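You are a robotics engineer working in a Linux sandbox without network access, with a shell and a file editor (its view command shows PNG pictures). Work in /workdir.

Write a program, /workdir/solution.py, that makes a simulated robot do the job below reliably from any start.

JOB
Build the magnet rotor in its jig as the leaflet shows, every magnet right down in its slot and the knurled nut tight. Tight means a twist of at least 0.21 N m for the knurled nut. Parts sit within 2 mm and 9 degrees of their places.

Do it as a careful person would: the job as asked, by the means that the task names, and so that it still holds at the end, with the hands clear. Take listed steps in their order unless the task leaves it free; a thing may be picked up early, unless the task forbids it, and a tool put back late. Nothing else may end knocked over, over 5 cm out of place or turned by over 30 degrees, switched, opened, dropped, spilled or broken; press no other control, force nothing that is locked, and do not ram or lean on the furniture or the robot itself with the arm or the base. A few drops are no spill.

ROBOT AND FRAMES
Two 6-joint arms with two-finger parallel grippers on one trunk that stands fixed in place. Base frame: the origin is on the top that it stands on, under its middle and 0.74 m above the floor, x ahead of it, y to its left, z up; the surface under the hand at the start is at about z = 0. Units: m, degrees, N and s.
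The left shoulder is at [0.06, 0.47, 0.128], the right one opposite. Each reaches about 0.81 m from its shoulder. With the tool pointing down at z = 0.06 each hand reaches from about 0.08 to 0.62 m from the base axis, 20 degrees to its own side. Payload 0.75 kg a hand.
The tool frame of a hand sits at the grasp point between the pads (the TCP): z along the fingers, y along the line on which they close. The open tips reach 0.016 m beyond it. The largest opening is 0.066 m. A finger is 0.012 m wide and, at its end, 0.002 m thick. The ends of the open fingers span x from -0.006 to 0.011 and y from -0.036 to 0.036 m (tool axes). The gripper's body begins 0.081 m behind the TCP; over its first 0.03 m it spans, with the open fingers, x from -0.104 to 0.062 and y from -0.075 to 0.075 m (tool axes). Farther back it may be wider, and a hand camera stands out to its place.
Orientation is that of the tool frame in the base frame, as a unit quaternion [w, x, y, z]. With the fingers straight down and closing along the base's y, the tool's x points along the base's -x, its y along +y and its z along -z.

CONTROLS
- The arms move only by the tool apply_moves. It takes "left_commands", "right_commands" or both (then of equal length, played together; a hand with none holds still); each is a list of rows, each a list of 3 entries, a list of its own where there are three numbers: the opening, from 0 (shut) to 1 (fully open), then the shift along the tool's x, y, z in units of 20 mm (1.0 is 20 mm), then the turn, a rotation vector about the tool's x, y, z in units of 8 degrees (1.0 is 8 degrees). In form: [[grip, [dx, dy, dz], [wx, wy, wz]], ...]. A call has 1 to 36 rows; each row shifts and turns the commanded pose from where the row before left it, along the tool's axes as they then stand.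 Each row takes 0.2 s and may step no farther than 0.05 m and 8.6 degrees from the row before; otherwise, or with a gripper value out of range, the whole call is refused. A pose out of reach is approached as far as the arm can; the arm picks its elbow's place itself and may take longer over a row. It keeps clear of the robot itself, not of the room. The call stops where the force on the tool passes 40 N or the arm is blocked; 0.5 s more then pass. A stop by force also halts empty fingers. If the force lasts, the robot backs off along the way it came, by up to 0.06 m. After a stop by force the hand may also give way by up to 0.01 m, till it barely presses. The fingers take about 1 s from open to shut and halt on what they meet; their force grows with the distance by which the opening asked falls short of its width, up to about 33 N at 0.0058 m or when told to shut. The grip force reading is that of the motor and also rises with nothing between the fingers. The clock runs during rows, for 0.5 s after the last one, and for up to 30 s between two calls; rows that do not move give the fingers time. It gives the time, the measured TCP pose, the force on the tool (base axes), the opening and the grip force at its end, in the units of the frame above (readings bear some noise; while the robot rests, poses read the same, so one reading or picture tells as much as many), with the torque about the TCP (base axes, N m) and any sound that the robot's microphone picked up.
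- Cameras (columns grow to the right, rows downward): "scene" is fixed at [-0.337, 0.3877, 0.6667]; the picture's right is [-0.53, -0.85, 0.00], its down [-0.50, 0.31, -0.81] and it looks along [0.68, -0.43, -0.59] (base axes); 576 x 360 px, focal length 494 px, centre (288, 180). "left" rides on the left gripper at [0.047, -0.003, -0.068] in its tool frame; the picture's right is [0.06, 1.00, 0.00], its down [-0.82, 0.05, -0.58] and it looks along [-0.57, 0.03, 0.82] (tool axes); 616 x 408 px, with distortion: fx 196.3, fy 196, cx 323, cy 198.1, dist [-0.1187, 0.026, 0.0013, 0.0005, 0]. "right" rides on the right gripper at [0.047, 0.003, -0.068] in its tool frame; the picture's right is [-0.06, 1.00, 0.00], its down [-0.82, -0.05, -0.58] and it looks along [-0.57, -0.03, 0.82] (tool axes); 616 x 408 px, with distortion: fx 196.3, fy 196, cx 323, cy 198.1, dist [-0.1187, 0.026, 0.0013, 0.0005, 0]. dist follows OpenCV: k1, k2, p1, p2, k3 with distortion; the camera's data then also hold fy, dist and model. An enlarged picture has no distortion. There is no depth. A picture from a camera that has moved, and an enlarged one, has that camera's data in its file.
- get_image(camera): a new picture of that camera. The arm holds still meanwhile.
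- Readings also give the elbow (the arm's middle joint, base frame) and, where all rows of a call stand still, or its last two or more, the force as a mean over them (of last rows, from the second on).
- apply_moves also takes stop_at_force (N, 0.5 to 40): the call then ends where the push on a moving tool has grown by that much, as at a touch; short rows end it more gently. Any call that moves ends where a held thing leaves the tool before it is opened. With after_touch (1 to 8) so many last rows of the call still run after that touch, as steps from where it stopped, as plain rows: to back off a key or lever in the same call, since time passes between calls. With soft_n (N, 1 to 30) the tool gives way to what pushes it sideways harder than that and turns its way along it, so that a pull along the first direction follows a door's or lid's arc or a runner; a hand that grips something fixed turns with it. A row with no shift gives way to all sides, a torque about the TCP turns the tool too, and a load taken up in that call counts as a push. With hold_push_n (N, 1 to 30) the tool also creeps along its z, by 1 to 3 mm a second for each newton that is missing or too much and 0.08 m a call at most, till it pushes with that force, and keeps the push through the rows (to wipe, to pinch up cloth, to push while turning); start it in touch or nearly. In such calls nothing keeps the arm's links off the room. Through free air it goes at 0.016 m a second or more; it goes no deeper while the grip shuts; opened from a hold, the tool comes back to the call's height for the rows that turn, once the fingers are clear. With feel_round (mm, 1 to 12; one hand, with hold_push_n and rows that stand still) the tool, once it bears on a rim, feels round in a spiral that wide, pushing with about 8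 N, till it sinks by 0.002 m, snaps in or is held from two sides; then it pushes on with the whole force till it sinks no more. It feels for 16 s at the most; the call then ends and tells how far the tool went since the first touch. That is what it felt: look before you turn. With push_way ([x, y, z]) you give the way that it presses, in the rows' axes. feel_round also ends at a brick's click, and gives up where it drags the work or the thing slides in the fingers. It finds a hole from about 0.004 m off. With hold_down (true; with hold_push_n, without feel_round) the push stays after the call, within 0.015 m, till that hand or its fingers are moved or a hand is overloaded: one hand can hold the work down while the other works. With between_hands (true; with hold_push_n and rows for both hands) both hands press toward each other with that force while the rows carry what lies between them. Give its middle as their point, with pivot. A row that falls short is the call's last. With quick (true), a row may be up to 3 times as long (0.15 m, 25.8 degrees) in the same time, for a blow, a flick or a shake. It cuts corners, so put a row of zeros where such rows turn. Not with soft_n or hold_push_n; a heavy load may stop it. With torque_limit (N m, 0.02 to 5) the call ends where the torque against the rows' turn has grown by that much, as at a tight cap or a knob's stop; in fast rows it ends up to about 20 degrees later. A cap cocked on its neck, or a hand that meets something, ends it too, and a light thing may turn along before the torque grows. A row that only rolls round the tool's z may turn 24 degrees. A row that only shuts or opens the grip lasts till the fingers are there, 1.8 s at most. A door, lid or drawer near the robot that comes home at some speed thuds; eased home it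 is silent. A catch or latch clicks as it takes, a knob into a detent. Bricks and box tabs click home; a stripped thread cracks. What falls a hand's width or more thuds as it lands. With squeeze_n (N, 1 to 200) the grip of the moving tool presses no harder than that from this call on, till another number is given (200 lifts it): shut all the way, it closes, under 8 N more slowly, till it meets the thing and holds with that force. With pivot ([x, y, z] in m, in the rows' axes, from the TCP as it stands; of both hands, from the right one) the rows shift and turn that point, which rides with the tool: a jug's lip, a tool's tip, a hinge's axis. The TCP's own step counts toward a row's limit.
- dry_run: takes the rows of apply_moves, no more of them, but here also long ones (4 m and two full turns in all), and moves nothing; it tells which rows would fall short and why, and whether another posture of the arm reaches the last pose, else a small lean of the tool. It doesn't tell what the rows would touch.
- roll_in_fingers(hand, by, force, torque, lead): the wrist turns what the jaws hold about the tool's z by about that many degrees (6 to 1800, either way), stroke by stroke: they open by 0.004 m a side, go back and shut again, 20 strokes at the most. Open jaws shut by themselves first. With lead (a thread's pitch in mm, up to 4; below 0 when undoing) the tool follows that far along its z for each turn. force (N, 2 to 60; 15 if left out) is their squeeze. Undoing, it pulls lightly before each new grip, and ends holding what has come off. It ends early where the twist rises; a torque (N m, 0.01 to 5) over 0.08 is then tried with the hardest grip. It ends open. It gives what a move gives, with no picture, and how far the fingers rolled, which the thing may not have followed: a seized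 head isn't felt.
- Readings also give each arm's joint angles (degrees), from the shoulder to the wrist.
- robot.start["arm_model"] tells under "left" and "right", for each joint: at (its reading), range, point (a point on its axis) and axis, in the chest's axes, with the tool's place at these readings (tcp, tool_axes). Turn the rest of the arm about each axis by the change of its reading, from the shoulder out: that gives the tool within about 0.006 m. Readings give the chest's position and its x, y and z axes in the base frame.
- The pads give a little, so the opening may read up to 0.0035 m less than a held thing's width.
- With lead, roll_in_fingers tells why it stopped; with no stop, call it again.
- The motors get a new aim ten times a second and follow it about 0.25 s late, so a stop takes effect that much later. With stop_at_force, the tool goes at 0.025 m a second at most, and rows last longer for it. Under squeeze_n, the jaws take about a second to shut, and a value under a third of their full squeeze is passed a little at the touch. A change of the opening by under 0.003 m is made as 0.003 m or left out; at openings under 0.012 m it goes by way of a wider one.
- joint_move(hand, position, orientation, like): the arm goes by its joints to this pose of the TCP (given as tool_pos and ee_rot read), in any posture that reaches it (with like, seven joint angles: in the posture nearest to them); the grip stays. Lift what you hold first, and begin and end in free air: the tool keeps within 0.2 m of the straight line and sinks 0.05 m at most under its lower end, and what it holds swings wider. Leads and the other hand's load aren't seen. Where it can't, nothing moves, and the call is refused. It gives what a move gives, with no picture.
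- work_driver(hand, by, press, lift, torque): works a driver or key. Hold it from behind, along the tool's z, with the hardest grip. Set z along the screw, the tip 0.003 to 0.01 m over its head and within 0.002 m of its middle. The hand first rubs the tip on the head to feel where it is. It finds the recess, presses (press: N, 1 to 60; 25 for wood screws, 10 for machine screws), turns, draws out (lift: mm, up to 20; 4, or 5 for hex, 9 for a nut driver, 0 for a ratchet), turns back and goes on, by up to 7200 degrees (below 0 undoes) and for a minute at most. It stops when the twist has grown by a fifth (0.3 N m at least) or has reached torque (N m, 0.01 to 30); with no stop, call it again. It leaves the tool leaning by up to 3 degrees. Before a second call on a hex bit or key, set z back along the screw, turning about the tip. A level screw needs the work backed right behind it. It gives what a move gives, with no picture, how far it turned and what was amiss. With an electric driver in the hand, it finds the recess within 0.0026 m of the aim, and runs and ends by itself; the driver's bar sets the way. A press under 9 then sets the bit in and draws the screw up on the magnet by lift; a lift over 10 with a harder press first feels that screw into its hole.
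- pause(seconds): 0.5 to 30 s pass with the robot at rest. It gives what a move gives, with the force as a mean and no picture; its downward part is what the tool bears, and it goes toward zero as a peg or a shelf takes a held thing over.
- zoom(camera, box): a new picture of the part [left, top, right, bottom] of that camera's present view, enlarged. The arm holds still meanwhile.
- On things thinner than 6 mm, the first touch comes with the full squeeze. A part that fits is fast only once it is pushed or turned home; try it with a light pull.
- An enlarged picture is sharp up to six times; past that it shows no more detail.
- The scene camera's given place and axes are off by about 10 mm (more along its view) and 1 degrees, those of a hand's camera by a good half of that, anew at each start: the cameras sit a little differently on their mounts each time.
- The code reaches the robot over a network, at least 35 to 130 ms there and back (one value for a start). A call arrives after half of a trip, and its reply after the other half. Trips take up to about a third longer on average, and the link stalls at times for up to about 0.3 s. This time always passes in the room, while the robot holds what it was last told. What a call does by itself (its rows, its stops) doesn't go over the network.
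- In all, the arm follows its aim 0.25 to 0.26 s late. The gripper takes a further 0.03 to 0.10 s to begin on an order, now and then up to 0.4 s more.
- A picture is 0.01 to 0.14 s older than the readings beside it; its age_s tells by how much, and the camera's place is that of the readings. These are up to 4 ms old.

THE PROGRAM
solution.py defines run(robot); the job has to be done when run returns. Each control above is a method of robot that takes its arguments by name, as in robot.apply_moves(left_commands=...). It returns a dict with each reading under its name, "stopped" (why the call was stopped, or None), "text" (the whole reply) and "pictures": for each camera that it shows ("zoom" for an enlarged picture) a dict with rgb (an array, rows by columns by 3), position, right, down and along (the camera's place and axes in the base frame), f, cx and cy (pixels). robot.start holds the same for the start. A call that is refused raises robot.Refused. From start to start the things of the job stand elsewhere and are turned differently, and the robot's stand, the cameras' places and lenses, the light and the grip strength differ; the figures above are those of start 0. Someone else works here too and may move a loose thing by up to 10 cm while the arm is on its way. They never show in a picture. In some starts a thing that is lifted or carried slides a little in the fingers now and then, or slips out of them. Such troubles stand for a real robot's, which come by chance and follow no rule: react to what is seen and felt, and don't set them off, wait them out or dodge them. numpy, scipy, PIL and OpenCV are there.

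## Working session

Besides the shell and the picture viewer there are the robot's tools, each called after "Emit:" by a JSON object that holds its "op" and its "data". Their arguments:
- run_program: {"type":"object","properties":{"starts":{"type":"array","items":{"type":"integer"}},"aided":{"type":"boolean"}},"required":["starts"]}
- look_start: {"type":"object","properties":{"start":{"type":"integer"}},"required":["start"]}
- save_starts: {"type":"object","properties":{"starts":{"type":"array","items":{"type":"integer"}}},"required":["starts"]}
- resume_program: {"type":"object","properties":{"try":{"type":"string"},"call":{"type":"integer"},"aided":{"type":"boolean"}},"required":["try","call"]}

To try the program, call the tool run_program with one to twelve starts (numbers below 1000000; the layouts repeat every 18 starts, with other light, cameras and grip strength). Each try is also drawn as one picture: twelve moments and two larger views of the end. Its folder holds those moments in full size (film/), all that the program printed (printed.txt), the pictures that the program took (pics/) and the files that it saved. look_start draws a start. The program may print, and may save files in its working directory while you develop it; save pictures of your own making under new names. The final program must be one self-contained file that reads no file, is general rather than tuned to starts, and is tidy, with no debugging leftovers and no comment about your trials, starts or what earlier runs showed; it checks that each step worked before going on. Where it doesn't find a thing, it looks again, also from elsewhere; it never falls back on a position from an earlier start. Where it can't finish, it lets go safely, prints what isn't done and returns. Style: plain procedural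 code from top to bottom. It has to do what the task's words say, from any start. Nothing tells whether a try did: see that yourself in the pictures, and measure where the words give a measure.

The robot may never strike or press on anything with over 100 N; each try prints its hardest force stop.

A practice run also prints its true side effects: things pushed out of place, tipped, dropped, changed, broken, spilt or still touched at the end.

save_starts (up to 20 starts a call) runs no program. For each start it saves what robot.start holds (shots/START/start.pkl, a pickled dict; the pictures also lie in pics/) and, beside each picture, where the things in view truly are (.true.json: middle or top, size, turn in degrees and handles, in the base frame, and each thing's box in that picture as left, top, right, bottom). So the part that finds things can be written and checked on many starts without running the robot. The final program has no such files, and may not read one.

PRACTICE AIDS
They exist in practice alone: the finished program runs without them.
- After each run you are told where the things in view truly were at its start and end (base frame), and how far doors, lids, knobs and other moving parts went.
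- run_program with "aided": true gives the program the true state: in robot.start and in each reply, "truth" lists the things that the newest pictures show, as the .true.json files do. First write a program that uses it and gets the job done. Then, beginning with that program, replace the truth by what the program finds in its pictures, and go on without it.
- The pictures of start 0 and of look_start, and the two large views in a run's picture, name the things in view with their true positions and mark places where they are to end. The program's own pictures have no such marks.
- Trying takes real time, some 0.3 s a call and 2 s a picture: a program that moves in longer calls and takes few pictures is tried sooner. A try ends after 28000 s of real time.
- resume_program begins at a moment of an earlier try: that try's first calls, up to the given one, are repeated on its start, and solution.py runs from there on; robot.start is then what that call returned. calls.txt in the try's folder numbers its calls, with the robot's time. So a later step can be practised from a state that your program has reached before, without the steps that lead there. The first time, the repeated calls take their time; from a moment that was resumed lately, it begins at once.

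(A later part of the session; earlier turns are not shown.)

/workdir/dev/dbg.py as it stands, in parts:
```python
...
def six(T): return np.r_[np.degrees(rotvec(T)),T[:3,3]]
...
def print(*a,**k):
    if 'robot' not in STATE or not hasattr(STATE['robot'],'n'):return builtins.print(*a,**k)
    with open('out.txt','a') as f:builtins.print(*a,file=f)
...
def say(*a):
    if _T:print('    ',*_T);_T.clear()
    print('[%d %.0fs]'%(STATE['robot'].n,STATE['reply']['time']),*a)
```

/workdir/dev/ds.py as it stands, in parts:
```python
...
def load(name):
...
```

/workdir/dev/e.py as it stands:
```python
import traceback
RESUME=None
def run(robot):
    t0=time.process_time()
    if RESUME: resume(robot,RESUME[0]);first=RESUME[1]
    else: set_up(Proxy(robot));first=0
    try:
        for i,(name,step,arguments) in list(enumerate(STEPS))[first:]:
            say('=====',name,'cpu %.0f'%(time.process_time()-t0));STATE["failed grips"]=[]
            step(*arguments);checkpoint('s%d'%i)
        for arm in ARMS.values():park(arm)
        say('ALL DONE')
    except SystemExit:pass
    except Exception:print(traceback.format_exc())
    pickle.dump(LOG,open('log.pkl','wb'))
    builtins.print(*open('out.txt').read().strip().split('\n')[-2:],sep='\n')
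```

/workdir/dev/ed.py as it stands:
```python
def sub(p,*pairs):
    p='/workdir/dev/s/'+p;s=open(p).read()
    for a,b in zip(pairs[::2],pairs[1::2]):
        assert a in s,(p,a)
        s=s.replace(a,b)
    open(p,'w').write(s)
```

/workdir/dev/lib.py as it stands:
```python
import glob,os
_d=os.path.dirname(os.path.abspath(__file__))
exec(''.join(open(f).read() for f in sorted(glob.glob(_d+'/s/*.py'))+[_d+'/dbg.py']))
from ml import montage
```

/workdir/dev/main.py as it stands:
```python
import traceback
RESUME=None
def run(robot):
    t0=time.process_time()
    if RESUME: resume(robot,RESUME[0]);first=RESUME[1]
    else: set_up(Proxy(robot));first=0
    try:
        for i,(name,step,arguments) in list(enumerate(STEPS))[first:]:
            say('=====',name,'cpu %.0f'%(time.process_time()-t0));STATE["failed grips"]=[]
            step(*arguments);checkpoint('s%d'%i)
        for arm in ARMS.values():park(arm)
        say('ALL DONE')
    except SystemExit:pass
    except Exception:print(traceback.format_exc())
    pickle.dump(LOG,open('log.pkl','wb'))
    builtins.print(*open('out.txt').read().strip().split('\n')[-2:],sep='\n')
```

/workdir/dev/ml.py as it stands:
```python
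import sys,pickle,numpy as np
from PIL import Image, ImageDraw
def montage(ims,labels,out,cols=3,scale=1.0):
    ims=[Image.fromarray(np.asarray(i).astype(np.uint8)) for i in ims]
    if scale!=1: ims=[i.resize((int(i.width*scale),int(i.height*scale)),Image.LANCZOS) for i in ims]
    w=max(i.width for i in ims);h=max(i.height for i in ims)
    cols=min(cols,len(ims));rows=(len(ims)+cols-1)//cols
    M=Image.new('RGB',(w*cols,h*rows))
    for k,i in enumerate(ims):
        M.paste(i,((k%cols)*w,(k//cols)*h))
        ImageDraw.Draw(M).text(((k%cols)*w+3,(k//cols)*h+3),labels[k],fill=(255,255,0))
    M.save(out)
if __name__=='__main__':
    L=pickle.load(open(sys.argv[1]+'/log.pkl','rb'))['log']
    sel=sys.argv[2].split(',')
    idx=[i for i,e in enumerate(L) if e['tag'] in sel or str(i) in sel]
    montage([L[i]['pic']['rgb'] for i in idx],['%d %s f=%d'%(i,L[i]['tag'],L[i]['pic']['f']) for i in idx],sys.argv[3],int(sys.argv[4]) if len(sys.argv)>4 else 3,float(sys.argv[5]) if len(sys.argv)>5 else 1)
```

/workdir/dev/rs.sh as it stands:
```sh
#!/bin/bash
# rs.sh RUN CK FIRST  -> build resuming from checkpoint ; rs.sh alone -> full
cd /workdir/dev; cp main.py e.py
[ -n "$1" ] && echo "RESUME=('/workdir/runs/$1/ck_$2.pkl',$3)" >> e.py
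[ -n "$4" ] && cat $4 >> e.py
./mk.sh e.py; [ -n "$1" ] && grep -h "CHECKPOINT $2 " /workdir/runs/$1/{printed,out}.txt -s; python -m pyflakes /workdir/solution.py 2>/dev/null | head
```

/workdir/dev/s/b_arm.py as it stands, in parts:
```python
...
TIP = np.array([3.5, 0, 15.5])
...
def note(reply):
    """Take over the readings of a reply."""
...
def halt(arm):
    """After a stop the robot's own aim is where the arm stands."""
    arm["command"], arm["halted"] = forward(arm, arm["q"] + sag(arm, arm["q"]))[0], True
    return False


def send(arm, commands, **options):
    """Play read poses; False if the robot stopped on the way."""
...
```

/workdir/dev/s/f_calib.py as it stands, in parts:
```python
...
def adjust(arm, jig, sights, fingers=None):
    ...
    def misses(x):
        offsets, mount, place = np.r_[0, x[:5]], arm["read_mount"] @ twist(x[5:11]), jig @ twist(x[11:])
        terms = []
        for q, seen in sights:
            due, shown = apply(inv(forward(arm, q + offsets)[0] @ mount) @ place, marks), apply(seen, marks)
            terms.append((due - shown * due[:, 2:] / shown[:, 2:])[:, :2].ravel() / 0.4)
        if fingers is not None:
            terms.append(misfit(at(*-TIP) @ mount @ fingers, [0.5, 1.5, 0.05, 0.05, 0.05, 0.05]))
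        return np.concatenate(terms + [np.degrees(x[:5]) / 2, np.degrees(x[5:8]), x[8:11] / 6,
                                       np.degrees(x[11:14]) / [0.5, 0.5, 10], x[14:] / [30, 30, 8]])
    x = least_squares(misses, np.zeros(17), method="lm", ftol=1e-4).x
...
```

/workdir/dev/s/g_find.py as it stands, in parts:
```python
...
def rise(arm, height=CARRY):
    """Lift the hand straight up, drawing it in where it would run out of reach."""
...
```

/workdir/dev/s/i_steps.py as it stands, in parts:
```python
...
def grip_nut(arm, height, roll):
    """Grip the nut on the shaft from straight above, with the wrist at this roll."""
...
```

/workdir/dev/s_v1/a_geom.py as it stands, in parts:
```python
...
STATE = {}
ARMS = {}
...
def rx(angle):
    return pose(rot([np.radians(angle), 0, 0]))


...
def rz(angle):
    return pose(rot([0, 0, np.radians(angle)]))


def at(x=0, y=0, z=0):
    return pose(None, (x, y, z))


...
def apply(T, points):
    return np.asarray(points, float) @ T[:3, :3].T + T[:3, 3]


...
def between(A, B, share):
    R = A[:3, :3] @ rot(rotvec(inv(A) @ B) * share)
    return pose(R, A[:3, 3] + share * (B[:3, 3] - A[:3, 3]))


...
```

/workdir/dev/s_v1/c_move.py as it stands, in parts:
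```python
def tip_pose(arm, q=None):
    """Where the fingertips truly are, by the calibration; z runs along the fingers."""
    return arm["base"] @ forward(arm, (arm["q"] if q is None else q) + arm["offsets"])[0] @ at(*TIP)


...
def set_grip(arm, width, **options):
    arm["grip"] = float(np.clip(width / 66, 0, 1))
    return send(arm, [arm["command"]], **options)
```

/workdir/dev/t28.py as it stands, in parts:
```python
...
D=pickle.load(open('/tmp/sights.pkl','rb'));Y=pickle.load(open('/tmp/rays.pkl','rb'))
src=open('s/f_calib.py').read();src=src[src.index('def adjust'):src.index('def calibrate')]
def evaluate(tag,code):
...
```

```bash
cd /workdir; cat runs/043_start217/out.txt | cut -c1-200 | sed -n 4,200p
```

```text
CHECKPOINT s0 call 99 t 182.0
[99 182s] ===== the shaft cpu 18
[99 182s] candidates shaft 0.92(300,38,39 t0) 0.43(261,101,39 t0) 0.40(148,70,39 t0) 0.35(291,-106,40 t0) 0.29(194,94,39 t0)
[103 202s] confirm shaft [301.43  41.57  40.95] tilt 0 score 1.01 share 0.81
[103 202s] plan shaft left True cost 1.4 w 10.7 [ 10.66 -23.46  48.13 302.27  42.52  42.28] [-19.40 -19.73 -87.49 231.97  50.73  50.28]
[114 219s] shut [ -0.23  -0.19   0.39] w 9.9
[121 236s] in hand shaft 0.76 [ -0.31   0.90   0.12   0.26  -0.04  -2.91]
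     aim -0.0,0.2 18:0.4,0.4,1.2 12:0.3,0.4,-0.1 7:0.3,0.3,0.6 2:0.4,-0.0,-0.6 -2:0.4,-0.6,2.1
[129 247s] peck ok
[137 265s] on jig shaft score 0.57 share 0.73 [  0.22  -0.14  -0.03   0.32   0.36  -0.86]
CHECKPOINT s1 call 137 t 264.9
[137 265s] ===== the lower plate cpu 33
[137 265s] candidates plate 1.17(294,222,15 t0) 1.12(293,311,15 t0) 1.08(293,223,15 t0) 1.02(293,312,15 t0) 1.00(292,314,19 t0)
[141 278s] confirm plate [295.17 224.22  14.46] tilt 0 score 1.23 share 0.74
[141 278s] plan plate left True cost 4.6 w 58.0 [  0.00  -0.01  90.00 295.17 224.22  11.46] [ -0.00  -0.00 -89.03 231.95  51.99  34.50]
[153 305s] shut [  0.40   0.20  -0.08] w 57.3
[158 317s] in hand plate 0.88 [ -0.07  -1.06   0.01  -0.18   0.06   0.11]
     aim 0.4,-0.3 54:0.7,0.4,-1.6 49:-0.9,0.2,-1.1 44:0.7,0.6,-1.2 38:-0.7,0.1,-0.5 32:0.4,-0.3,-0.7 27:-0.6,-0.4,-0.7 22:0.1,-0.4,-0.3 16:0.2,-0.2,-0.7 10:0.0,-0.5,-0.5 5:0.2,-0.5,0.5 0:0.1,-0.7,0.3
[172 335s] peck ok
[179 350s] on jig plate score 1.13 share 0.72 [  0.33  -0.33  -0.00  -0.23   0.05  -0.62]
CHECKPOINT s2 call 179 t 349.9
[179 350s] ===== the core cpu 39
[179 350s] candidates core 0.76(283,425,12 t0) 0.74(282,426,16 t0) 0.52(288,424,12 t0) 0.31(295,226,12 t0) 0.29(293,313,12 t0)
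[183 367s] confirm core [283.02 426.46  12.35] tilt 0 score 0.95 share 0.77
[183 367s] plan core left True cost 0.8 w 58.0 [ 22.57   1.48 -171.29 283.79 426.56  19.12] [  9.69  12.85 -73.58 231.74  52.74  58.60]
[196 400s] shut [  0.27   0.04   0.49] w 57.9
[200 410s] in hand core 1.00 [  0.36   0.32   0.01   0.15  -0.03  -0.29]
     aim -0.9,0.0 aim -0.1,0.3 50:0.2,0.4,1.5 45:-0.6,0.7,2.4 40:-0.2,0.4,2.8 34:-0.0,-0.1,2.2 28:-0.1,-0.2,2.3 23:0.0,-0.6,2.5 18:-0.2,-0.4,1.5 12:-0.1,-0.7,1.0 6:-0.3,-0.4,1.5 -1:0.5,-0.7,3.2
[216 432s] peck ok
[223 444s] on jig core score 0.98 share 0.81 [  0.20  -0.15  -0.11   0.30   0.41  -0.71]
CHECKPOINT s3 call 223 t 444.2
[223 444s] ===== the wide magnets cpu 49
[223 444s] candidates tray 0.59(264,-173,14 t0) 0.59(263,-129,14 t0) 0.43(204,-173,17 t0) 0.42(203,-129,20 t0) 0.32(325,-89,14 t0)
[228 490s] confirm tray [263.60 -170.48  15.47] tilt 0 score 1.11 share 0.93
[228 490s] plan wide magnet right True cost 11.3 w 4.8 [-15.51 -15.80 -87.98 292.43 -104.98  25.19] [  0.17 -20.00   0.96 233.21  38.01  60.68]
[242 511s] shut [  0.23   0.29   1.82] w 4.2
     core 0.95 -0.0,-0.2,0.1,0.3 core 0.90 0.2,-1.0,0.4,-0.0
[249 525s] in hand wide magnet 0.91 [ -0.24   0.11   0.56   1.16   0.01   1.73]
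     aim -0.4,-0.7 aim -0.4,-0.0 28:-0.4,-0.6,0.0 22:-0.1,-0.2,0.8 20:-0.0,0.3,0.0
[258 537s] peck ok
     core 0.95 0.2,-0.4,0.4,-0.5 core 0.94 0.1,-0.1,-0.0,-0.1
[264 542s] slot 0.54 0 0
CHECKPOINT m14_0 call 264 t 542.5
[264 542s] plan wide magnet right True cost 10.8 w 4.8 [-15.51 -15.80 -87.98 293.22 -148.97  25.19] [ 15.86 -15.60  89.96 245.93  53.26  60.68]
[275 560s] shut [  0.12   0.43   0.14] w 3.9
     core 0.97 0.2,0.4,0.4,0.2 core 0.91 0.3,-0.8,0.3,-0.1
[281 570s] in hand wide magnet 0.98 [ -0.32   0.70   0.15   0.06   0.02   0.32]
     aim 0.4,-0.4 28:0.2,0.9,1.0 22:0.2,0.3,0.0 20:-0.0,0.5,-0.9
[287 579s] peck ok
     core 0.95 0.2,-0.4,0.5,-0.5 core 0.93 0.2,0.4,0.2,0.3
[293 584s] slot 0.54 0 0
CHECKPOINT m14_90 call 293 t 584.0
[293 584s] plan wide magnet right True cost 11.3 w 4.8 [-15.51 -15.80 -87.98 294.01 -192.96  25.19] [  0.17 -20.00   0.96 232.74  66.01  60.68]
[304 604s] shut [  0.27  -0.66   0.85] w 3.9
     core 0.95 0.2,-0.2,-0.1,0.4 core 0.90 0.4,-0.8,0.2,-0.0
[310 611s] in hand wide magnet 0.99 [ -0.68   0.27   0.04  -0.04   0.06  -0.99]
     aim -0.2,0.3 28:-0.1,-0.1,-0.1 22:-0.1,-0.2,-3.5
[315 620s] peck ok
     core 0.96 0.7,0.1,0.7,-0.8 core 0.98 0.7,0.4,0.0,0.3
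[321 625s] slot 0.54 0 0
CHECKPOINT m14_180 call 321 t 625.1
[321 625s] plan wide magnet right True cost 11.3 w 4.8 [-15.51 -15.80 -87.98 294.81 -236.95  25.18] [ 15.86 -15.60  89.96 217.94  52.78  60.68]
[332 642s] shut [  0.01   0.02   0.19] w 3.9
     core 0.95 0.7,0.4,0.4,0.1 core 0.90 0.9,-0.6,0.1,-0.0
[339 655s] in hand wide magnet 0.95 [ -0.51   1.14   0.02  -0.03   0.07  -1.14]
     aim -0.6,-0.3 28:-0.4,0.5,0.8 21:0.1,0.1,1.4
[344 663s] peck ok
     core 0.96 0.5,-0.0,0.7,-0.8 core 0.96 0.4,0.4,0.5,-0.0
[350 668s] slot 0.50 0 0
CHECKPOINT m14_270 call 350 t 667.9
CHECKPOINT s4 call 350 t 667.9
[350 668s] ===== the narrow magnets cpu 94
[350 668s] plan narrow magnet right True cost 11.4 w 12.9 [  0.23 -25.00   1.02 233.68 -105.01  25.29] [ 19.82 -19.48  89.39 232.31  30.76  60.78]
[361 685s] shut [ -0.06  -0.33   0.13] w 12.0
     core 0.97 0.4,0.6,0.4,0.0 core 0.90 0.5,-0.7,0.4,-0.0
[367 694s] in hand narrow magnet 0.99 [ -0.82   0.68   0.60  -0.55   0.10   0.36]
     aim -0.3,0.6 28:-0.3,0.2,0.5 22:-0.0,0.1,1.7 17:-0.4,-0.0,0.7 14:-0.0,0.2,1.5
[374 704s] peck ok
     core 0.96 0.8,0.1,0.8,-0.8 core 0.98 0.8,0.8,0.5,0.2
[380 709s] slot 0.58 0 0
CHECKPOINT m22_0 call 380 t 709.0
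[380 709s] plan narrow magnet right True cost 11.4 w 4.8 [ 19.83 -19.48  89.45 233.19 -147.76  25.29] [ 19.82 -19.48  89.39 254.43  53.64  60.78]
[391 724s] shut [  0.15  -0.54   1.18] w 3.9
     core 0.98 0.8,0.6,0.4,0.1 core 0.90 0.9,-0.9,0.3,-0.1
[397 731s] in hand narrow magnet 0.97 [  0.05   0.80   0.27  -0.69  -0.05   0.48]
     aim 0.3,-0.8 aim 0.8,-0.3 aim -0.1,-1.7 28:-0.2,0.2,-1.2 22:-0.1,0.3,-1.8 15:0.1,0.6,0.6
[409 747s] peck ok
     core 0.95 0.9,-0.1,0.8,-1.0 core 0.98 0.8,0.4,0.5,0.0
[415 753s] slot 0.55 0 0
CHECKPOINT m22_90 call 415 t 752.7
[415 753s] plan narrow magnet right True cost 11.4 w 12.9 [  0.23 -25.00   1.02 235.27 -193.00  25.28] [ 19.82 -19.48  89.39 231.55  75.76  60.78]
[426 770s] shut [  1.38   0.19  -0.44] w 12.0
     core 0.98 0.8,0.3,0.4,0.3 core 0.90 1.0,-0.8,0.3,-0.2
[432 778s] in hand narrow magnet 0.99 [  0.08   0.01   0.24   0.07   0.02   0.10]
     aim 0.4,-0.0 28:0.5,0.7,0.7 22:0.0,0.2,0.2 17:-0.2,-0.1,0.4 14:-0.1,-0.2,0.3
[439 789s] peck ok
     core 0.98 0.9,-0.1,0.7,-0.9 core 0.97 0.8,0.3,0.5,0.2
[445 794s] slot 0.57 0 0
CHECKPOINT m22_180 call 445 t 793.9
[445 794s] plan narrow magnet right True cost 11.4 w 4.8 [ 19.83 -19.48  89.45 234.78 -235.74  25.28] [ 19.82 -19.48  89.39 209.43  52.88  60.78]
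[456 810s] shut [  0.04   1.06   0.10] w 4.2
     core 0.99 0.9,0.5,0.3,0.1 core 0.89 1.0,-0.8,0.3,-0.2
[462 817s] in hand narrow magnet 0.99 [  0.53   0.70   0.22  -0.42  -0.05  -0.34]
     aim 0.8,-0.8 aim 1.0,0.1 aim 0.3,0.1 28:0.1,-0.0,0.0 22:0.1,-0.1,0.5 17:0.3,0.6,0.3 15:0.1,0.6,2.2
[475 835s] peck ok
     core 0.95 1.0,-0.1,0.7,-0.9 core 0.97 1.0,0.4,0.3,0.2
[481 840s] slot 0.54 0 0
CHECKPOINT m22_270 call 481 t 840.0
CHECKPOINT s5 call 481 t 840.0
[481 840s] ===== the upper plate cpu 100
[481 840s] candidates plate 1.17(294,222,15 t0) 1.12(293,311,15 t0) 1.08(293,223,15 t0) 1.02(293,312,15 t0) 1.00(292,314,19 t0)
[486 857s] confirm plate [293.57 311.63  16.30] tilt 0 score 1.29 share 0.89
[486 857s] plan plate left True cost 1.0 w 58.0 [  0.01   0.00  90.00 293.57 311.63  15.00] [  0.00  -0.00   0.97 231.95  51.99  68.50]
[498 880s] shut [  0.25   0.65  -0.30] w 57.3
[503 890s] in hand plate 0.86 [  0.23  -1.89   0.01  -0.26   0.04   0.51]
     aim -0.7,-0.0 20:-0.3,-1.0,0.6 15:0.0,-1.1,0.6 10:0.5,-1.3,0.2 4:0.1,-1.0,0.4 -1:0.6,-0.9,1.5
[511 901s] peck ok
[518 912s] on jig plate score 1.18 share 0.82 [ -0.57  -2.08  -0.00   0.35   0.33  -0.79]
CHECKPOINT s6 call 518 t 912.5
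[518 912s] ===== the nut cpu 105
[518 912s] candidates nut 0.96(145,67,6 t0) 0.55(149,668,16 t60) 0.52(542,-79,4 t179) 0.51(137,671,13 t60) 0.50(421,155,17 t90)
[522 948s] confirm nut [144.99  67.26   6.65] tilt 3 score 1.15 share 0.55
[522 948s] plan nut left True cost 0.0 w 29.6 [ -2.14  -2.87 -76.50 144.99  67.26   8.16] [  0.00  -0.00 150.97 231.95  51.99  91.00]
[533 971s] shut [ -0.18   0.30  -0.68] w 28.8
[538 982s] in hand nut 0.70 [  0.15   4.08  -0.24   0.71  -0.05  -1.44]
     aim -0.2,-0.2 7:0.2,-0.1,0.0 2:0.1,-0.4,0.0 -1:0.1,-0.4,2.2
[544 990s] peck ok
[551 1001s] on jig nut score 1.07 share 0.43 [ -2.53  -3.26   0.00   1.05  -0.78  -1.34]
CHECKPOINT s7 call 551 t 1001.3
[551 1001s] ===== tightening the nut cpu 135
[559 1022s] nut grip [ -0.00   0.32  -0.67] q5 149 w 28.8
[560 1030s] turned 279 height 81.8 True [0.22, 0.18, 0.06]
[565 1044s] nut grip [ -0.56   0.20  -0.18] q5 149 w 28.8
[566 1052s] turned 279 height 80.7 True [0.2, 0.06, 0.08]
[571 1067s] nut grip [ -0.43  -0.90  -1.49] q5 149 w 28.8
[572 1077s] turned 279 height 79.5 True [0.09, 0.05, 0.06]
[577 1091s] nut grip [  0.02   1.14  -0.59] q5 149 w 28.5
[578 1099s] turned 279 height 78.4 True [0.25, 0.08, 0.07]
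[583 1114s] nut grip [  0.22  -0.24  -0.98] q5 149 w 28.8
[584 1123s] turned 279 height 77.2 True [0.25, 0.05, 0.06]
[589 1138s] nut grip [ -0.10   0.82  -0.51] q5 149 w 28.8
[590 1147s] turned 279 height 76.0 True [-0.25, 0.01, 0.05]
[595 1161s] nut grip [  0.10   1.24   0.22] q5 149 w 28.5
[596 1169s] turned 279 height 74.9 True [-0.11, 0.04, 0.07]
[601 1184s] nut grip [ -0.15  -0.16  -0.98] q5 149 w 28.8
  [call 602 apply_moves stopped: stopped in row 30 (left hand): the torque grew by the amount asked; the commanded pose is now the measured one]
[602 1192s] turned 233 height 73.9 False [-0.3, -0.19, -0.11]
[610 1201s] twists [0.18, 0.2, 0.13, 0.17, 0.22, 0.23, 0.19, 0.26] 28.8
[615 1215s] nut grip [ -0.61   0.05  -2.95] q5 149 w 28.8
  [call 616 apply_moves stopped: stopped in row 4 (left hand): the torque grew by the amount asked; the commanded pose is now the measured one]
[616 1216s] turned 21 height 73.8 False [-0.12, -0.07, -0.05]
[624 1225s] twists [0.18, 0.2, 0.13, 0.17, 0.22, 0.23, 0.19, 0.26, 0.16, 0.18, 0.25, 0.2, 0.15, 0.18, 0.2, 0.19] 28.5
[628 1232s] nut grip [  0.13  -0.08  -0.78] q5 149 w 28.8
  [call 629 apply_moves stopped: stopped in row 3 (left hand): the torque grew by the amount asked; the commanded pose is now the measured one]
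[629 1233s] turned 3 height 73.8 False [-0.11, -0.14, -0.06]
[637 1241s] twists [0.18, 0.2, 0.13, 0.17, 0.22, 0.23, 0.19, 0.26, 0.16, 0.18, 0.25, 0.2, 0.15, 0.18, 0.2, 0.19, 0.02, 0.13, 0.22, 0.2, 0.19, 0.15, 0.25, 0.2] 28.8
[641 1247s] nut grip [ -0.16   0.01  -0.01] q5 149 w 28.8
  [call 642 apply_moves stopped: stopped in row 3 (left hand): the torque grew by the amount asked; the commanded pose is now the measured one]
[642 1248s] turned 4 height 73.8 False [-0.11, -0.13, -0.1]
[650 1257s] twists [0.18, 0.2, 0.13, 0.17, 0.22, 0.23, 0.19, 0.26, 0.16, 0.18, 0.25, 0.2, 0.15, 0.18, 0.2, 0.19, 0.02, 0.13, 0.22, 0.2, 0.19, 0.15, 0.25, 0.2, 0.04, 0.14, 0.18, 0.17, 0.19, 0.16, 0.22,
[654 1262s] nut grip [  0.12  -0.51  -0.91] q5 149 w 28.8
  [call 655 apply_moves stopped: stopped in row 5 (left hand): the torque grew by the amount asked; the commanded pose is now the measured one]
[655 1264s] turned 23 height 73.7 False [-0.28, -0.15, -0.07]
[663 1273s] twists [0.18, 0.2, 0.13, 0.17, 0.22, 0.23, 0.19, 0.26, 0.16, 0.18, 0.25, 0.2, 0.15, 0.18, 0.2, 0.19, 0.02, 0.13, 0.22, 0.2, 0.19, 0.15, 0.25, 0.2, 0.04, 0.14, 0.18, 0.17, 0.19, 0.16, 0.22,
[667 1280s] nut grip [ -0.22   0.15  -0.89] q5 149 w 28.8
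  [call 668 apply_moves stopped: stopped in row 3 (left hand): the torque grew by the amount asked; the commanded pose is now the measured one]
[668 1281s] turned 7 height 73.7 False [-0.08, -0.13, -0.05]
[676 1289s] twists [0.18, 0.2, 0.13, 0.17, 0.22, 0.23, 0.19, 0.26, 0.16, 0.18, 0.25, 0.2, 0.15, 0.18, 0.2, 0.19, 0.02, 0.13, 0.22, 0.2, 0.19, 0.15, 0.25, 0.2, 0.04, 0.14, 0.18, 0.17, 0.19, 0.16, 0.22,
[680 1295s] nut grip [ -0.08   0.04  -1.73] q5 149 w 28.8
  [call 681 apply_moves stopped: stopped in row 3 (left hand): the torque grew by the amount asked; the commanded pose is now the measured one]
[681 1296s] turned 5 height 73.6 False [0.18, 0.1, -0.13]
[689 1305s] twists [0.18, 0.2, 0.13, 0.17, 0.22, 0.23, 0.19, 0.26, 0.16, 0.18, 0.25, 0.2, 0.15, 0.18, 0.2, 0.19, 0.02, 0.13, 0.22, 0.2, 0.19, 0.15, 0.25, 0.2, 0.04, 0.14, 0.18, 0.17, 0.19, 0.16, 0.22,
[693 1310s] nut grip [  0.03   0.38   1.24] q5 149 w 28.8
  [call 694 apply_moves stopped: stopped in row 3 (left hand): the torque grew by the amount asked; the commanded pose is now the measured one]
[694 1312s] turned 9 height 73.6 False [0.12, 0.17, -0.21]
[702 1320s] twists [0.18, 0.2, 0.13, 0.17, 0.22, 0.23, 0.19, 0.26, 0.16, 0.18, 0.25, 0.2, 0.15, 0.18, 0.2, 0.19, 0.02, 0.13, 0.22, 0.2, 0.19, 0.15, 0.25, 0.2, 0.04, 0.14, 0.18, 0.17, 0.19, 0.16, 0.22,
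[706 1326s] nut grip [ -0.07  -0.35   0.60] q5 149 w 28.5
  [call 707 apply_moves stopped: stopped in row 3 (left hand): the torque grew by the amount asked; the commanded pose is now the measured one]
[707 1328s] turned 3 height 73.6 False [-0.15, -0.15, -0.08]
[715 1336s] twists [0.18, 0.2, 0.13, 0.17, 0.22, 0.23, 0.19, 0.26, 0.16, 0.18, 0.25, 0.2, 0.15, 0.18, 0.2, 0.19, 0.02, 0.13, 0.22, 0.2, 0.19, 0.15, 0.25, 0.2, 0.04, 0.14, 0.18, 0.17, 0.19, 0.16, 0.22,
[719 1342s] nut grip [ -0.08  -0.32  -1.67] q5 149 w 28.5
  [call 720 apply_moves stopped: stopped in row 6 (left hand): the torque grew by the amount asked; the commanded pose is now the measured one]
[720 1344s] turned 36 height 73.5 False [-0.17, -0.13, -0.06]
[728 1353s] twists [0.18, 0.2, 0.13, 0.17, 0.22, 0.23, 0.19, 0.26, 0.16, 0.18, 0.25, 0.2, 0.15, 0.18, 0.2, 0.19, 0.02, 0.13, 0.22, 0.2, 0.19, 0.15, 0.25, 0.2, 0.04, 0.14, 0.18, 0.17, 0.19, 0.16, 0.22,
[732 1360s] nut grip [  0.01   0.81  -1.13] q5 148 w 28.5
  [call 733 apply_moves stopped: stopped in row 3 (left hand): the torque grew by the amount asked; the commanded pose is now the measured one]
[733 1361s] turned 7 height 73.5 False [-0.17, -0.14, -0.07]
[741 1369s] twists [0.18, 0.2, 0.13, 0.17, 0.22, 0.23, 0.19, 0.26, 0.16, 0.18, 0.25, 0.2, 0.15, 0.18, 0.2, 0.19, 0.02, 0.13, 0.22, 0.2, 0.19, 0.15, 0.25, 0.2, 0.04, 0.14, 0.18, 0.17, 0.19, 0.16, 0.22,
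[745 1375s] nut grip [ -0.08   0.02   0.28] q5 149 w 28.5
  [call 746 apply_moves stopped: stopped in row 3 (left hand): the torque grew by the amount asked; the commanded pose is now the measured one]
[746 1376s] turned 5 height 73.5 False [-0.23, -0.12, -0.13]
[754 1385s] twists [0.18, 0.2, 0.13, 0.17, 0.22, 0.23, 0.19, 0.26, 0.16, 0.18, 0.25, 0.2, 0.15, 0.18, 0.2, 0.19, 0.02, 0.13, 0.22, 0.2, 0.19, 0.15, 0.25, 0.2, 0.04, 0.14, 0.18, 0.17, 0.19, 0.16, 0.22,
[758 1391s] nut grip [ -0.23  -0.85  -1.09] q5 149 w 28.5
  [call 759 apply_moves stopped: stopped in row 3 (left hand): the torque grew by the amount asked; the commanded pose is now the measured one]
[759 1392s] turned 11 height 73.5 False [-0.32, -0.15, -0.03]
[767 1401s] twists [0.18, 0.2, 0.13, 0.17, 0.22, 0.23, 0.19, 0.26, 0.16, 0.18, 0.25, 0.2, 0.15, 0.18, 0.2, 0.19, 0.02, 0.13, 0.22, 0.2, 0.19, 0.15, 0.25, 0.2, 0.04, 0.14, 0.18, 0.17, 0.19, 0.16, 0.22,
[774 1412s] on jig nut score 0.91 share 0.65 [ -1.83   1.22   0.00  -0.91  -0.11  -1.09]
```

```bash
cd /workdir/dev; ls ../runs/043_start217 | head -30; tail -5 ../runs/043_start217/printed.txt; cat > t29.py <<'E'
from lib import *
for name,a,b in (('043_start217',595,640),('043_start218',630,680)):
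    L=pickle.load(open('/workdir/runs/%s/log.pkl'%name,'rb'));print(name,L[-1][0])
    for n,k,kw,r in L:
        if a<=n<=b and 'left_moment' in r:
            rows=kw.get('left_commands',[])
            print(n,k[:5],len(rows),'cmd %.0f'%(8*sum(x[2][2] for x in rows)),'q5 %.1f'%r['left_joint angles'][6],'w %.1f'%(1000*r['left_gripper_width']),'gf',r['left_grip_force'],r['left_moment'],r['left_ft_force'],'z %.1f'%(1000*r['left_tool_pos'][2]),(r['stopped'] or '')[:20])
E
python t29.py
```

```text
calls.txt
ck_m14_0.pkl
ck_m14_180.pkl
ck_m14_270.pkl
ck_m14_90.pkl
ck_m22_0.pkl
ck_m22_180.pkl
ck_m22_270.pkl
ck_m22_90.pkl
ck_s0.pkl
ck_s1.pkl
ck_s2.pkl
ck_s3.pkl
ck_s4.pkl
ck_s5.pkl
ck_s6.pkl
ck_s7.pkl
ck_s8.pkl
d
film
film.png
log.pkl
out.txt
pics
printed.txt
solution.py
views1.pkl
CHECKPOINT s8 call 774 t 1412.1
[776 1421s] ALL DONE
043_start217 776
595 apply 1 cmd 0 q5 148.7 w 28.5 gf 20.3 [0.17, 0.22, 0.01] [1.5, -1.4, 7.4] z 97.5 
596 apply 35 cmd 280 q5 -130.2 w 28.5 gf 20.2 [-0.11, 0.04, 0.07] [-0.7, -0.5, 8.2] z 96.3 
597 apply 1 cmd 0 q5 -130.6 w 41.4 gf 0.1 [0.11, 0.09, 0.04] [0.3, -1.6, 3.2] z 95.4 
598 apply 36 cmd -235 q5 102.9 w 41.4 gf 0.0 [-0.21, -0.01, 0.03] [-0.8, 0.0, 0.0] z 94.9 
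599 apply 11 cmd -46 q5 149.3 w 41.4 gf 0.2 [0.1, 0.05, 0.04] [4.0, -8.3, 0.0] z 103.8 
600 apply 4 cmd 1 q5 148.9 w 41.4 gf 0.0 [-0.03, 0.0, 0.03] [-0.1, 1.2, 1.7] z 95.4 
601 apply 1 cmd 0 q5 148.9 w 28.8 gf 19.6 [0.13, 0.19, -0.01] [1.4, -1.9, 7.4] z 95.1 
602 apply 35 cmd 280 q5 -83.9 w 28.8 gf 20.4 [-0.3, -0.19, -0.11] [-1.1, 3.0, -3.8] z 93.0 stopped in row 30 (l
603 apply 2 cmd 4 q5 -86.8 w 28.8 gf 19.8 [-0.13, -0.11, 0.18] [-1.1, 0.3, 1.2] z 92.9 
604 apply 2 cmd 4 q5 -90.6 w 28.8 gf 19.1 [0.23, 0.12, 0.2] [1.3, -4.6, 5.7] z 92.9 
605 apply 2 cmd 4 q5 -94.9 w 28.8 gf 20.5 [0.17, -0.03, 0.13] [-0.1, -0.7, 7.1] z 92.7 
606 apply 2 cmd 4 q5 -98.9 w 28.8 gf 20.0 [0.23, 0.06, 0.17] [0.8, -4.0, 5.1] z 92.7 
607 apply 2 cmd 4 q5 -102.9 w 28.8 gf 20.0 [-0.14, -0.13, 0.22] [-2.0, 2.1, -0.6] z 92.6 
608 apply 2 cmd 4 q5 -106.6 w 28.5 gf 20.3 [0.07, 0.03, 0.23] [-0.6, -0.6, 2.7] z 92.6 
609 apply 2 cmd 4 q5 -110.8 w 28.8 gf 20.3 [0.27, 0.05, 0.19] [1.2, -4.9, 7.1] z 92.4 
610 apply 2 cmd 4 q5 -114.7 w 28.8 gf 19.8 [0.25, 0.07, 0.26] [1.7, -5.1, 5.2] z 92.1 
611 apply 1 cmd 0 q5 -115.7 w 41.7 gf 0.0 [0.2, 0.09, 0.03] [1.5, -5.2, 1.3] z 91.9 
612 apply 36 cmd -231 q5 114.4 w 41.7 gf 0.1 [-0.13, -0.08, -0.04] [2.6, -6.1, -1.3] z 99.0 
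613 apply 9 cmd -35 q5 149.5 w 41.7 gf 0.1 [0.16, 0.12, -0.01] [3.4, -10.0, 0.0] z 98.5 
614 apply 3 cmd 1 q5 149.1 w 41.7 gf 0.1 [0.13, -0.02, -0.03] [0.3, 1.6, 1.3] z 92.5 
615 apply 1 cmd 0 q5 149.3 w 28.8 gf 20.2 [-0.01, 0.11, 0.03] [-0.6, 2.8, 3.3] z 92.1 
616 apply 35 cmd 280 q5 128.4 w 28.5 gf 20.3 [-0.12, -0.07, -0.05] [-1.5, 2.0, -1.3] z 91.8 stopped in row 4 (le
617 apply 2 cmd 4 q5 125.6 w 28.8 gf 20.5 [-0.04, -0.08, 0.16] [-1.1, 4.0, -3.0] z 91.8 
618 apply 2 cmd 4 q5 121.5 w 28.8 gf 20.4 [0.24, 0.08, 0.18] [-0.1, -1.8, 3.6] z 92.0 
619 apply 2 cmd 4 q5 117.6 w 28.8 gf 20.2 [-0.21, -0.03, 0.25] [-2.4, 5.1, -4.0] z 92.0 
620 apply 2 cmd 4 q5 113.8 w 28.8 gf 20.3 [-0.22, -0.04, 0.2] [-1.3, 7.0, -3.2] z 92.2 
621 apply 2 cmd 4 q5 109.2 w 28.8 gf 19.9 [-0.09, -0.07, 0.15] [0.0, 2.7, -2.6] z 92.3 
622 apply 2 cmd 4 q5 105.3 w 28.8 gf 20.2 [0.12, 0.03, 0.18] [0.7, 1.2, -2.1] z 92.2 
623 apply 2 cmd 4 q5 101.5 w 28.8 gf 19.6 [-0.06, -0.07, 0.2] [0.4, 2.7, -3.3] z 92.3 
624 apply 2 cmd 4 q5 97.5 w 28.5 gf 19.9 [0.09, -0.03, 0.19] [-0.2, 3.2, -3.1] z 92.6 
625 apply 1 cmd 0 q5 96.8 w 41.4 gf 0.0 [-0.2, -0.11, 0.02] [-1.7, 5.7, -1.6] z 92.8 
626 apply 11 cmd -53 q5 149.8 w 41.4 gf 0.0 [0.14, 0.15, 0.03] [4.3, -8.3, -0.2] z 97.8 
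627 apply 3 cmd 0 q5 149.6 w 41.4 gf 0.1 [0.22, -0.01, 0.04] [-0.9, 1.4, 3.0] z 94.9 
628 apply 1 cmd 0 q5 149.5 w 28.8 gf 20.3 [0.23, -0.06, 0.02] [-0.5, 0.8, 4.6] z 94.2 
629 apply 35 cmd 280 q5 146.1 w 28.8 gf 19.8 [-0.11, -0.14, -0.06] [-0.4, 1.9, -1.2] z 94.2 stopped in row 3 (le
630 apply 2 cmd 4 q5 142.8 w 28.8 gf 19.5 [-0.06, -0.13, 0.02] [-0.2, 1.8, -0.3] z 94.2 
631 apply 2 cmd 4 q5 139.4 w 28.8 gf 19.8 [-0.22, 0.01, 0.13] [-1.3, 2.9, -1.6] z 94.2 
632 apply 2 cmd 4 q5 135.4 w 28.8 gf 20.5 [-0.21, -0.01, 0.22] [-0.8, 3.3, -0.5] z 94.3 
633 apply 2 cmd 4 q5 131.4 w 28.8 gf 19.9 [-0.21, -0.05, 0.2] [-2.5, 5.6, -4.5] z 94.4 
634 apply 2 cmd 4 q5 127.4 w 28.5 gf 19.8 [-0.22, -0.02, 0.19] [-2.3, 7.8, -6.3] z 94.6 
635 apply 2 cmd 4 q5 123.3 w 28.5 gf 20.2 [-0.11, -0.11, 0.15] [-1.6, 4.8, -3.9] z 94.6 
636 apply 2 cmd 4 q5 119.6 w 28.8 gf 19.8 [-0.2, 0.0, 0.25] [-0.4, 2.8, -2.1] z 94.7 
637 apply 2 cmd 4 q5 115.5 w 28.8 gf 19.9 [-0.18, -0.23, 0.2] [-1.4, 6.7, -5.0] z 94.8 
638 apply 1 cmd 0 q5 114.6 w 41.7 gf 0.2 [-0.19, -0.1, -0.04] [-1.6, 6.5, -2.0] z 95.9 
639 apply 8 cmd -35 q5 149.7 w 41.7 gf 0.0 [0.08, 0.05, 0.0] [2.2, -7.9, 0.3] z 98.1 
640 apply 3 cmd 0 q5 149.1 w 41.7 gf 0.1 [0.25, -0.02, -0.01] [1.5, -5.2, 2.8] z 95.1 
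043_start218 647
630 apply 1 cmd 0 q5 151.0 w 28.6 gf 30.7 [0.16, 0.26, 0.03] [1.8, -2.6, 6.5] z 95.3 
631 apply 35 cmd 280 q5 -60.7 w 28.6 gf 31.3 [-0.13, 0.0, -0.06] [1.1, 1.1, -4.1] z 94.4 stopped in row 29 (l
632 apply 2 cmd 4 q5 -64.0 w 28.6 gf 31.6 [-0.06, -0.04, 0.06] [0.0, -2.3, 1.2] z 94.3 
633 apply 2 cmd 4 q5 -67.1 w 28.6 gf 30.8 [-0.05, -0.08, 0.26] [-0.1, 0.9, -0.4] z 94.3 
634 apply 2 cmd 4 q5 -71.0 w 28.6 gf 30.9 [-0.13, -0.08, 0.28] [-1.1, 0.5, -0.3] z 94.4 
635 apply 2 cmd 4 q5 -74.9 w 28.4 gf 30.7 [-0.26, -0.01, 0.34] [-1.4, -0.1, -2.6] z 94.4 
636 apply 2 cmd 4 q5 -78.7 w 28.4 gf 30.8 [-0.28, -0.07, 0.37] [-2.4, 1.6, -1.5] z 94.4 
637 apply 2 cmd 4 q5 -83.2 w 28.6 gf 31.3 [0.31, 0.11, 0.33] [1.0, -6.0, 6.0] z 94.1 
638 apply 2 cmd 4 q5 -86.7 w 28.6 gf 31.1 [-0.23, -0.04, 0.35] [-1.8, 1.2, -2.4] z 94.1 
639 apply 2 cmd 4 q5 -90.8 w 28.6 gf 31.2 [0.3, 0.17, 0.39] [0.5, -5.7, 6.5] z 94.1 
640 apply 1 cmd 0 q5 -92.3 w 41.6 gf 0.1 [-0.2, -0.11, 0.04] [-0.3, 0.0, -1.7] z 93.2 
641 apply 3 cmd -0 q5 -92.1 w 41.6 gf 0.1 [-0.19, -0.08, 0.0] [-0.4, -0.7, -4.3] z 147.0 
642 joint 0 cmd 0 q5 -92.2 w 41.6 gf 0.0 [-0.25, -0.08, 0.04] [0.6, 0.4, -5.3] z 148.8 
643 apply 14 cmd -64 q5 -58.4 w 41.6 gf 0.0 [0.14, 0.13, -0.12] [6.3, -5.0, 1.9] z 214.7 
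645 apply 23 cmd -96 q5 67.3 w 41.6 gf 0.0 [-0.24, -0.01, -0.13] [-2.8, 15.1, -6.0] z 217.0 
647 apply 23 cmd 91 q5 -56.6 w 41.6 gf 0.1 [-0.08, -0.2, -0.01] [3.6, -4.5, 2.4] z 216.7 
```

```bash
cd /workdir/dev
python - <<'E'
from ed import sub
sub('f_calib.py','np.degrees(x[:5]) / 2, np.degrees(x[5:8]), x[8:11] / 6,\n                                       np.degrees(x[11:14]) / [0.5, 0.5, 10]','np.degrees(x[:5]) / [0.5, 0.7, 3, 2, 3], np.degrees(x[5:8]), x[8:11] / 6,\n                                       np.degrees(x[11:14]) / [0.2, 0.2, 10]')
E
python - <<'E'
import pickle,glob
for f in sorted(glob.glob('/workdir/runs/*/log.pkl')):
    L=pickle.load(open(f,'rb'))
    print(f.split('/')[-2],[max([r.get(h+'_grip_force',0) for n,k,kw,r in L]) for h in('left','right')])
E
cat > x5.py <<'E'
def yaw_now():
    t=[t for t in STATE['robot'].get_image(camera='scene')['truth'] if 'nut' in t['name']]
    return [(u['yaw'],u['centre'][2]) for u in t]
def stroke(arm,tag,pre,by=28):
    grip_nut(arm,73.5,0.5)
    nut=STATE['jig']@at(z=84.5)
    tip=tip_pose(arm);L=inv(tip)@nut;L=at(*L[:3,3])   # nut middle in tip frame
    axis=arm['command']@at(2.5,0,15.5-5.5)
    C=axis@pre@inv(axis)@arm['command']
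    send(arm,[between(arm['command'],C,s) for s in (.25,.5,.75,1,1)])
    r=STATE['reply'];say(tag,'pre',r['left_ft_force'],r['left_moment'],'w %.1f'%arm['width'],r['left_grip_force'],six(inv(tip)@tip_pose(arm)))
    M=[]
    for a in range(4,by+1,4):
        send(arm,[axis@rz(b)@inv(axis)@C for b in (a-2,a)]);r=STATE['reply']
        p=(nut[:3,3]-apply(tip_pose(arm),-TIP))/1000;M.append(r['left_moment'][2]-np.cross(p,r['left_ft_force'])[2])
    say(tag,np.array(M),r['left_ft_force'],'w %.1f'%arm['width'],yaw_now())
    set_grip(arm,42);rise(arm,120)
def trials():
    arm=ARMS['left'];note(STATE['robot'].start);arm['grip']=42/66;halt(arm);rise(arm);say(yaw_now())
    stroke(arm,'base',np.eye(4))
    stroke(arm,'cock4',rx(4))
    stroke(arm,'cock8',rx(8))
    stroke(arm,'side6',at(0,6))
    stroke(arm,'side12',at(0,12))
    stroke(arm,'base',np.eye(4))
    stroke(arm,'cock14',rx(14))
STEPS=[('x',trials,())]
E
./rs.sh 043_start217 s7 0 x5.py
```

```text
CHECKPOINT s7 call 551 t 1001.3Traceback (most recent call last):
  File "<stdin>", line 4, in <module>
ValueError: not enough values to unpack (expected 4, got 3)
```

Emit:
{"op": "resume_program", "data": {"try": "043_start217", "call": 611, "aided": true}}

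```text
start 217: the program ran to its end; ended at 1363 s after 130 calls; force stops 0; side effects: none; picture: runs/044_start217/film.png
truly, at the start (base frame, m): rotor shaft middle [0.304, 0.038, 0.042], turned -134.0 degrees; brass end plate middle [0.3, 0.309, 0.018], turned -90.0 degrees; brass end plate middle [0.3, 0.221, 0.018], turned -90.0 degrees; slotted rotor core middle [0.29, 0.423, 0.015], turned 171.0 degrees; wide magnet middle [0.293, -0.109, 0.019], turned -90.0 degrees; wide magnet middle [0.293, -0.153, 0.019], turned -90.0 degrees; wide magnet middle [0.293, -0.197, 0.019], turned -90.0 degrees; wide magnet middle [0.293, -0.241, 0.019], turned -90.0 degrees; narrow magnet middle [0.233, -0.109, 0.019], turned -90.0 degrees; narrow magnet middle [0.233, -0.153, 0.019], turned -90.0 degrees; narrow magnet middle [0.233, -0.197, 0.019], turned -90.0 degrees; narrow magnet middle [0.233, -0.241, 0.019], turned -90.0 degrees; knurled nut middle [0.148, 0.067, 0.008], turned -131.0 degrees; leaflet middle [0.482, 0.055, 0.133], turned -102.0 degrees
truly, at the end (base frame, m): rotor shaft middle [0.235, 0.05, 0.05], turned 88.0 degrees; brass end plate middle [0.235, 0.05, 0.072], turned 174.0 degrees; brass end plate middle [0.235, 0.05, 0.038], turned 85.0 degrees; slotted rotor core middle [0.235, 0.05, 0.055], turned -96.0 degrees; wide magnet middle [0.234, 0.036, 0.055], turned -6.0 degrees; wide magnet middle [0.249, 0.048, 0.055], turned 85.0 degrees; wide magnet middle [0.236, 0.064, 0.055], turned -5.0 degrees; wide magnet middle [0.221, 0.051, 0.055], turned 85.0 degrees; narrow magnet middle [0.233, 0.028, 0.055], turned -5.0 degrees; narrow magnet middle [0.258, 0.048, 0.055], turned -95.0 degrees; narrow magnet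 middle [0.237, 0.072, 0.055], turned -5.0 degrees; knurled nut middle [0.235, 0.05, 0.082], turned 68.0 degrees
CHECKPOINT s0 call 679 t 1358.3
[681 1363s] ALL DONE
```

```bash
cd /workdir; cat runs/044_start217/out.txt | cut -c1-220; grep -n "0.5, 0.7, 3" dev/s/f_calib.py; python - <<'E'
import pickle,glob
for f in sorted(glob.glob('/workdir/runs/*/log.pkl')):
    L=pickle.load(open(f,'rb'))
    print(f.split('/')[-2],[max([e[-1].get(h+'_grip_force',0) for e in L]) for h in('left','right')])
E
```

```text
[551 1001s] ===== x cpu 0
[554 1204s] [(81.0, 0.082)]
[560 1217s] nut grip [ -1.11   0.32   0.02] q5 29 w 28.8
[561 1218s] base pre [-0.8, 1.3, 5.3] [0.12, 0.04, 0.04] w 28.8 20.3 [  0.01  -0.01   0.00  -0.06  -0.07   0.00]
[569 1226s] base [  0.12   0.14   0.18   0.22   0.17   0.30   0.17] [-1.9, 3.9, 1.8] w 28.8 [(72.0, 0.082)]
[578 1238s] nut grip [ -0.83  -0.17  -1.32] q5 29 w 28.8
[579 1240s] cock4 pre [2.3, -4.5, 9.7] [0.45, -0.06, -0.02] w 28.8 19.8 [  3.60   0.32   0.26  -0.57   0.08   0.83]
[587 1248s] cock4 [  0.19   0.20   0.12   0.16   0.18   0.24   0.18] [-3.7, 9.8, 0.1] w 28.8 [(71.0, 0.082)]
[596 1260s] nut grip [ -0.57  -0.19  -0.40] q5 29 w 28.8
[597 1262s] cock8 pre [3.1, -4.7, 9.6] [0.63, -0.19, 0.0] w 29.4 20.2 [  7.73   0.44   0.04  -0.77  -0.46   2.73]
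[605 1269s] cock8 [  0.30   0.32   0.24   0.22   0.28   0.25   0.20] [-4.6, 8.3, 0.5] w 29.4 [(70.0, 0.082)]
[614 1282s] nut grip [ -0.42   0.16  -2.44] q5 29 w 28.8
[615 1283s] side6 pre [-0.1, -8.9, 8.9] [0.26, 0.1, 0.05] w 28.8 19.9 [  0.59   0.14   0.25   0.06   0.14   0.13]
[623 1291s] side6 [  0.25   0.25   0.19   0.17   0.17   0.21   0.28] [-2.7, 0.5, 1.1] w 28.5 [(70.0, 0.082)]
[632 1303s] nut grip [ -0.51   0.52  -0.79] q5 29 w 28.8
[633 1305s] side12 pre [0.2, -13.8, 8.7] [0.17, 0.13, 0.06] w 28.8 20.0 [  0.76  -0.21   0.10   0.34   0.58   0.01]
[641 1312s] side12 [  0.22   0.22   0.18   0.15   0.14   0.18   0.20] [-7.7, 3.3, -0.4] w 28.5 [(70.0, 0.082)]
[650 1325s] nut grip [ -0.28   0.36  -1.48] q5 29 w 28.8
[651 1326s] base pre [-0.7, 1.1, 4.2] [0.06, 0.07, 0.0] w 28.8 19.6 [ -0.00   0.01   0.00  -0.07  -0.08   0.10]
[659 1334s] base [  0.16   0.28   0.19   0.13   0.16   0.24   0.21] [0.3, -1.6, 5.6] w 28.5 [(69.0, 0.082)]
[668 1346s] nut grip [ -0.18  -0.30  -0.99] q5 29 w 28.8
[669 1348s] cock14 pre [1.5, -0.8, 8.1] [0.61, -0.11, 0.04] w 29.7 20.0 [ 13.86   0.43   0.34  -0.81  -0.64   0.50]
[677 1356s] cock14 [  0.29   0.34   0.30   0.25   0.26   0.20   0.28] [-4.1, 7.0, -0.8] w 30.0 [(68.0, 0.082)]
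CHECKPOINT s0 call 679 t 1358.3
[681 1363s] ALL DONE
92:        return np.concatenate(terms + [np.degrees(x[:5]) / [0.5, 0.7, 3, 2, 3], np.degrees(x[5:8]), x[8:11] / 6,Traceback (most recent call last):
  File "<stdin>", line 4, in <module>
AttributeError: 'str' object has no attribute 'get'
```

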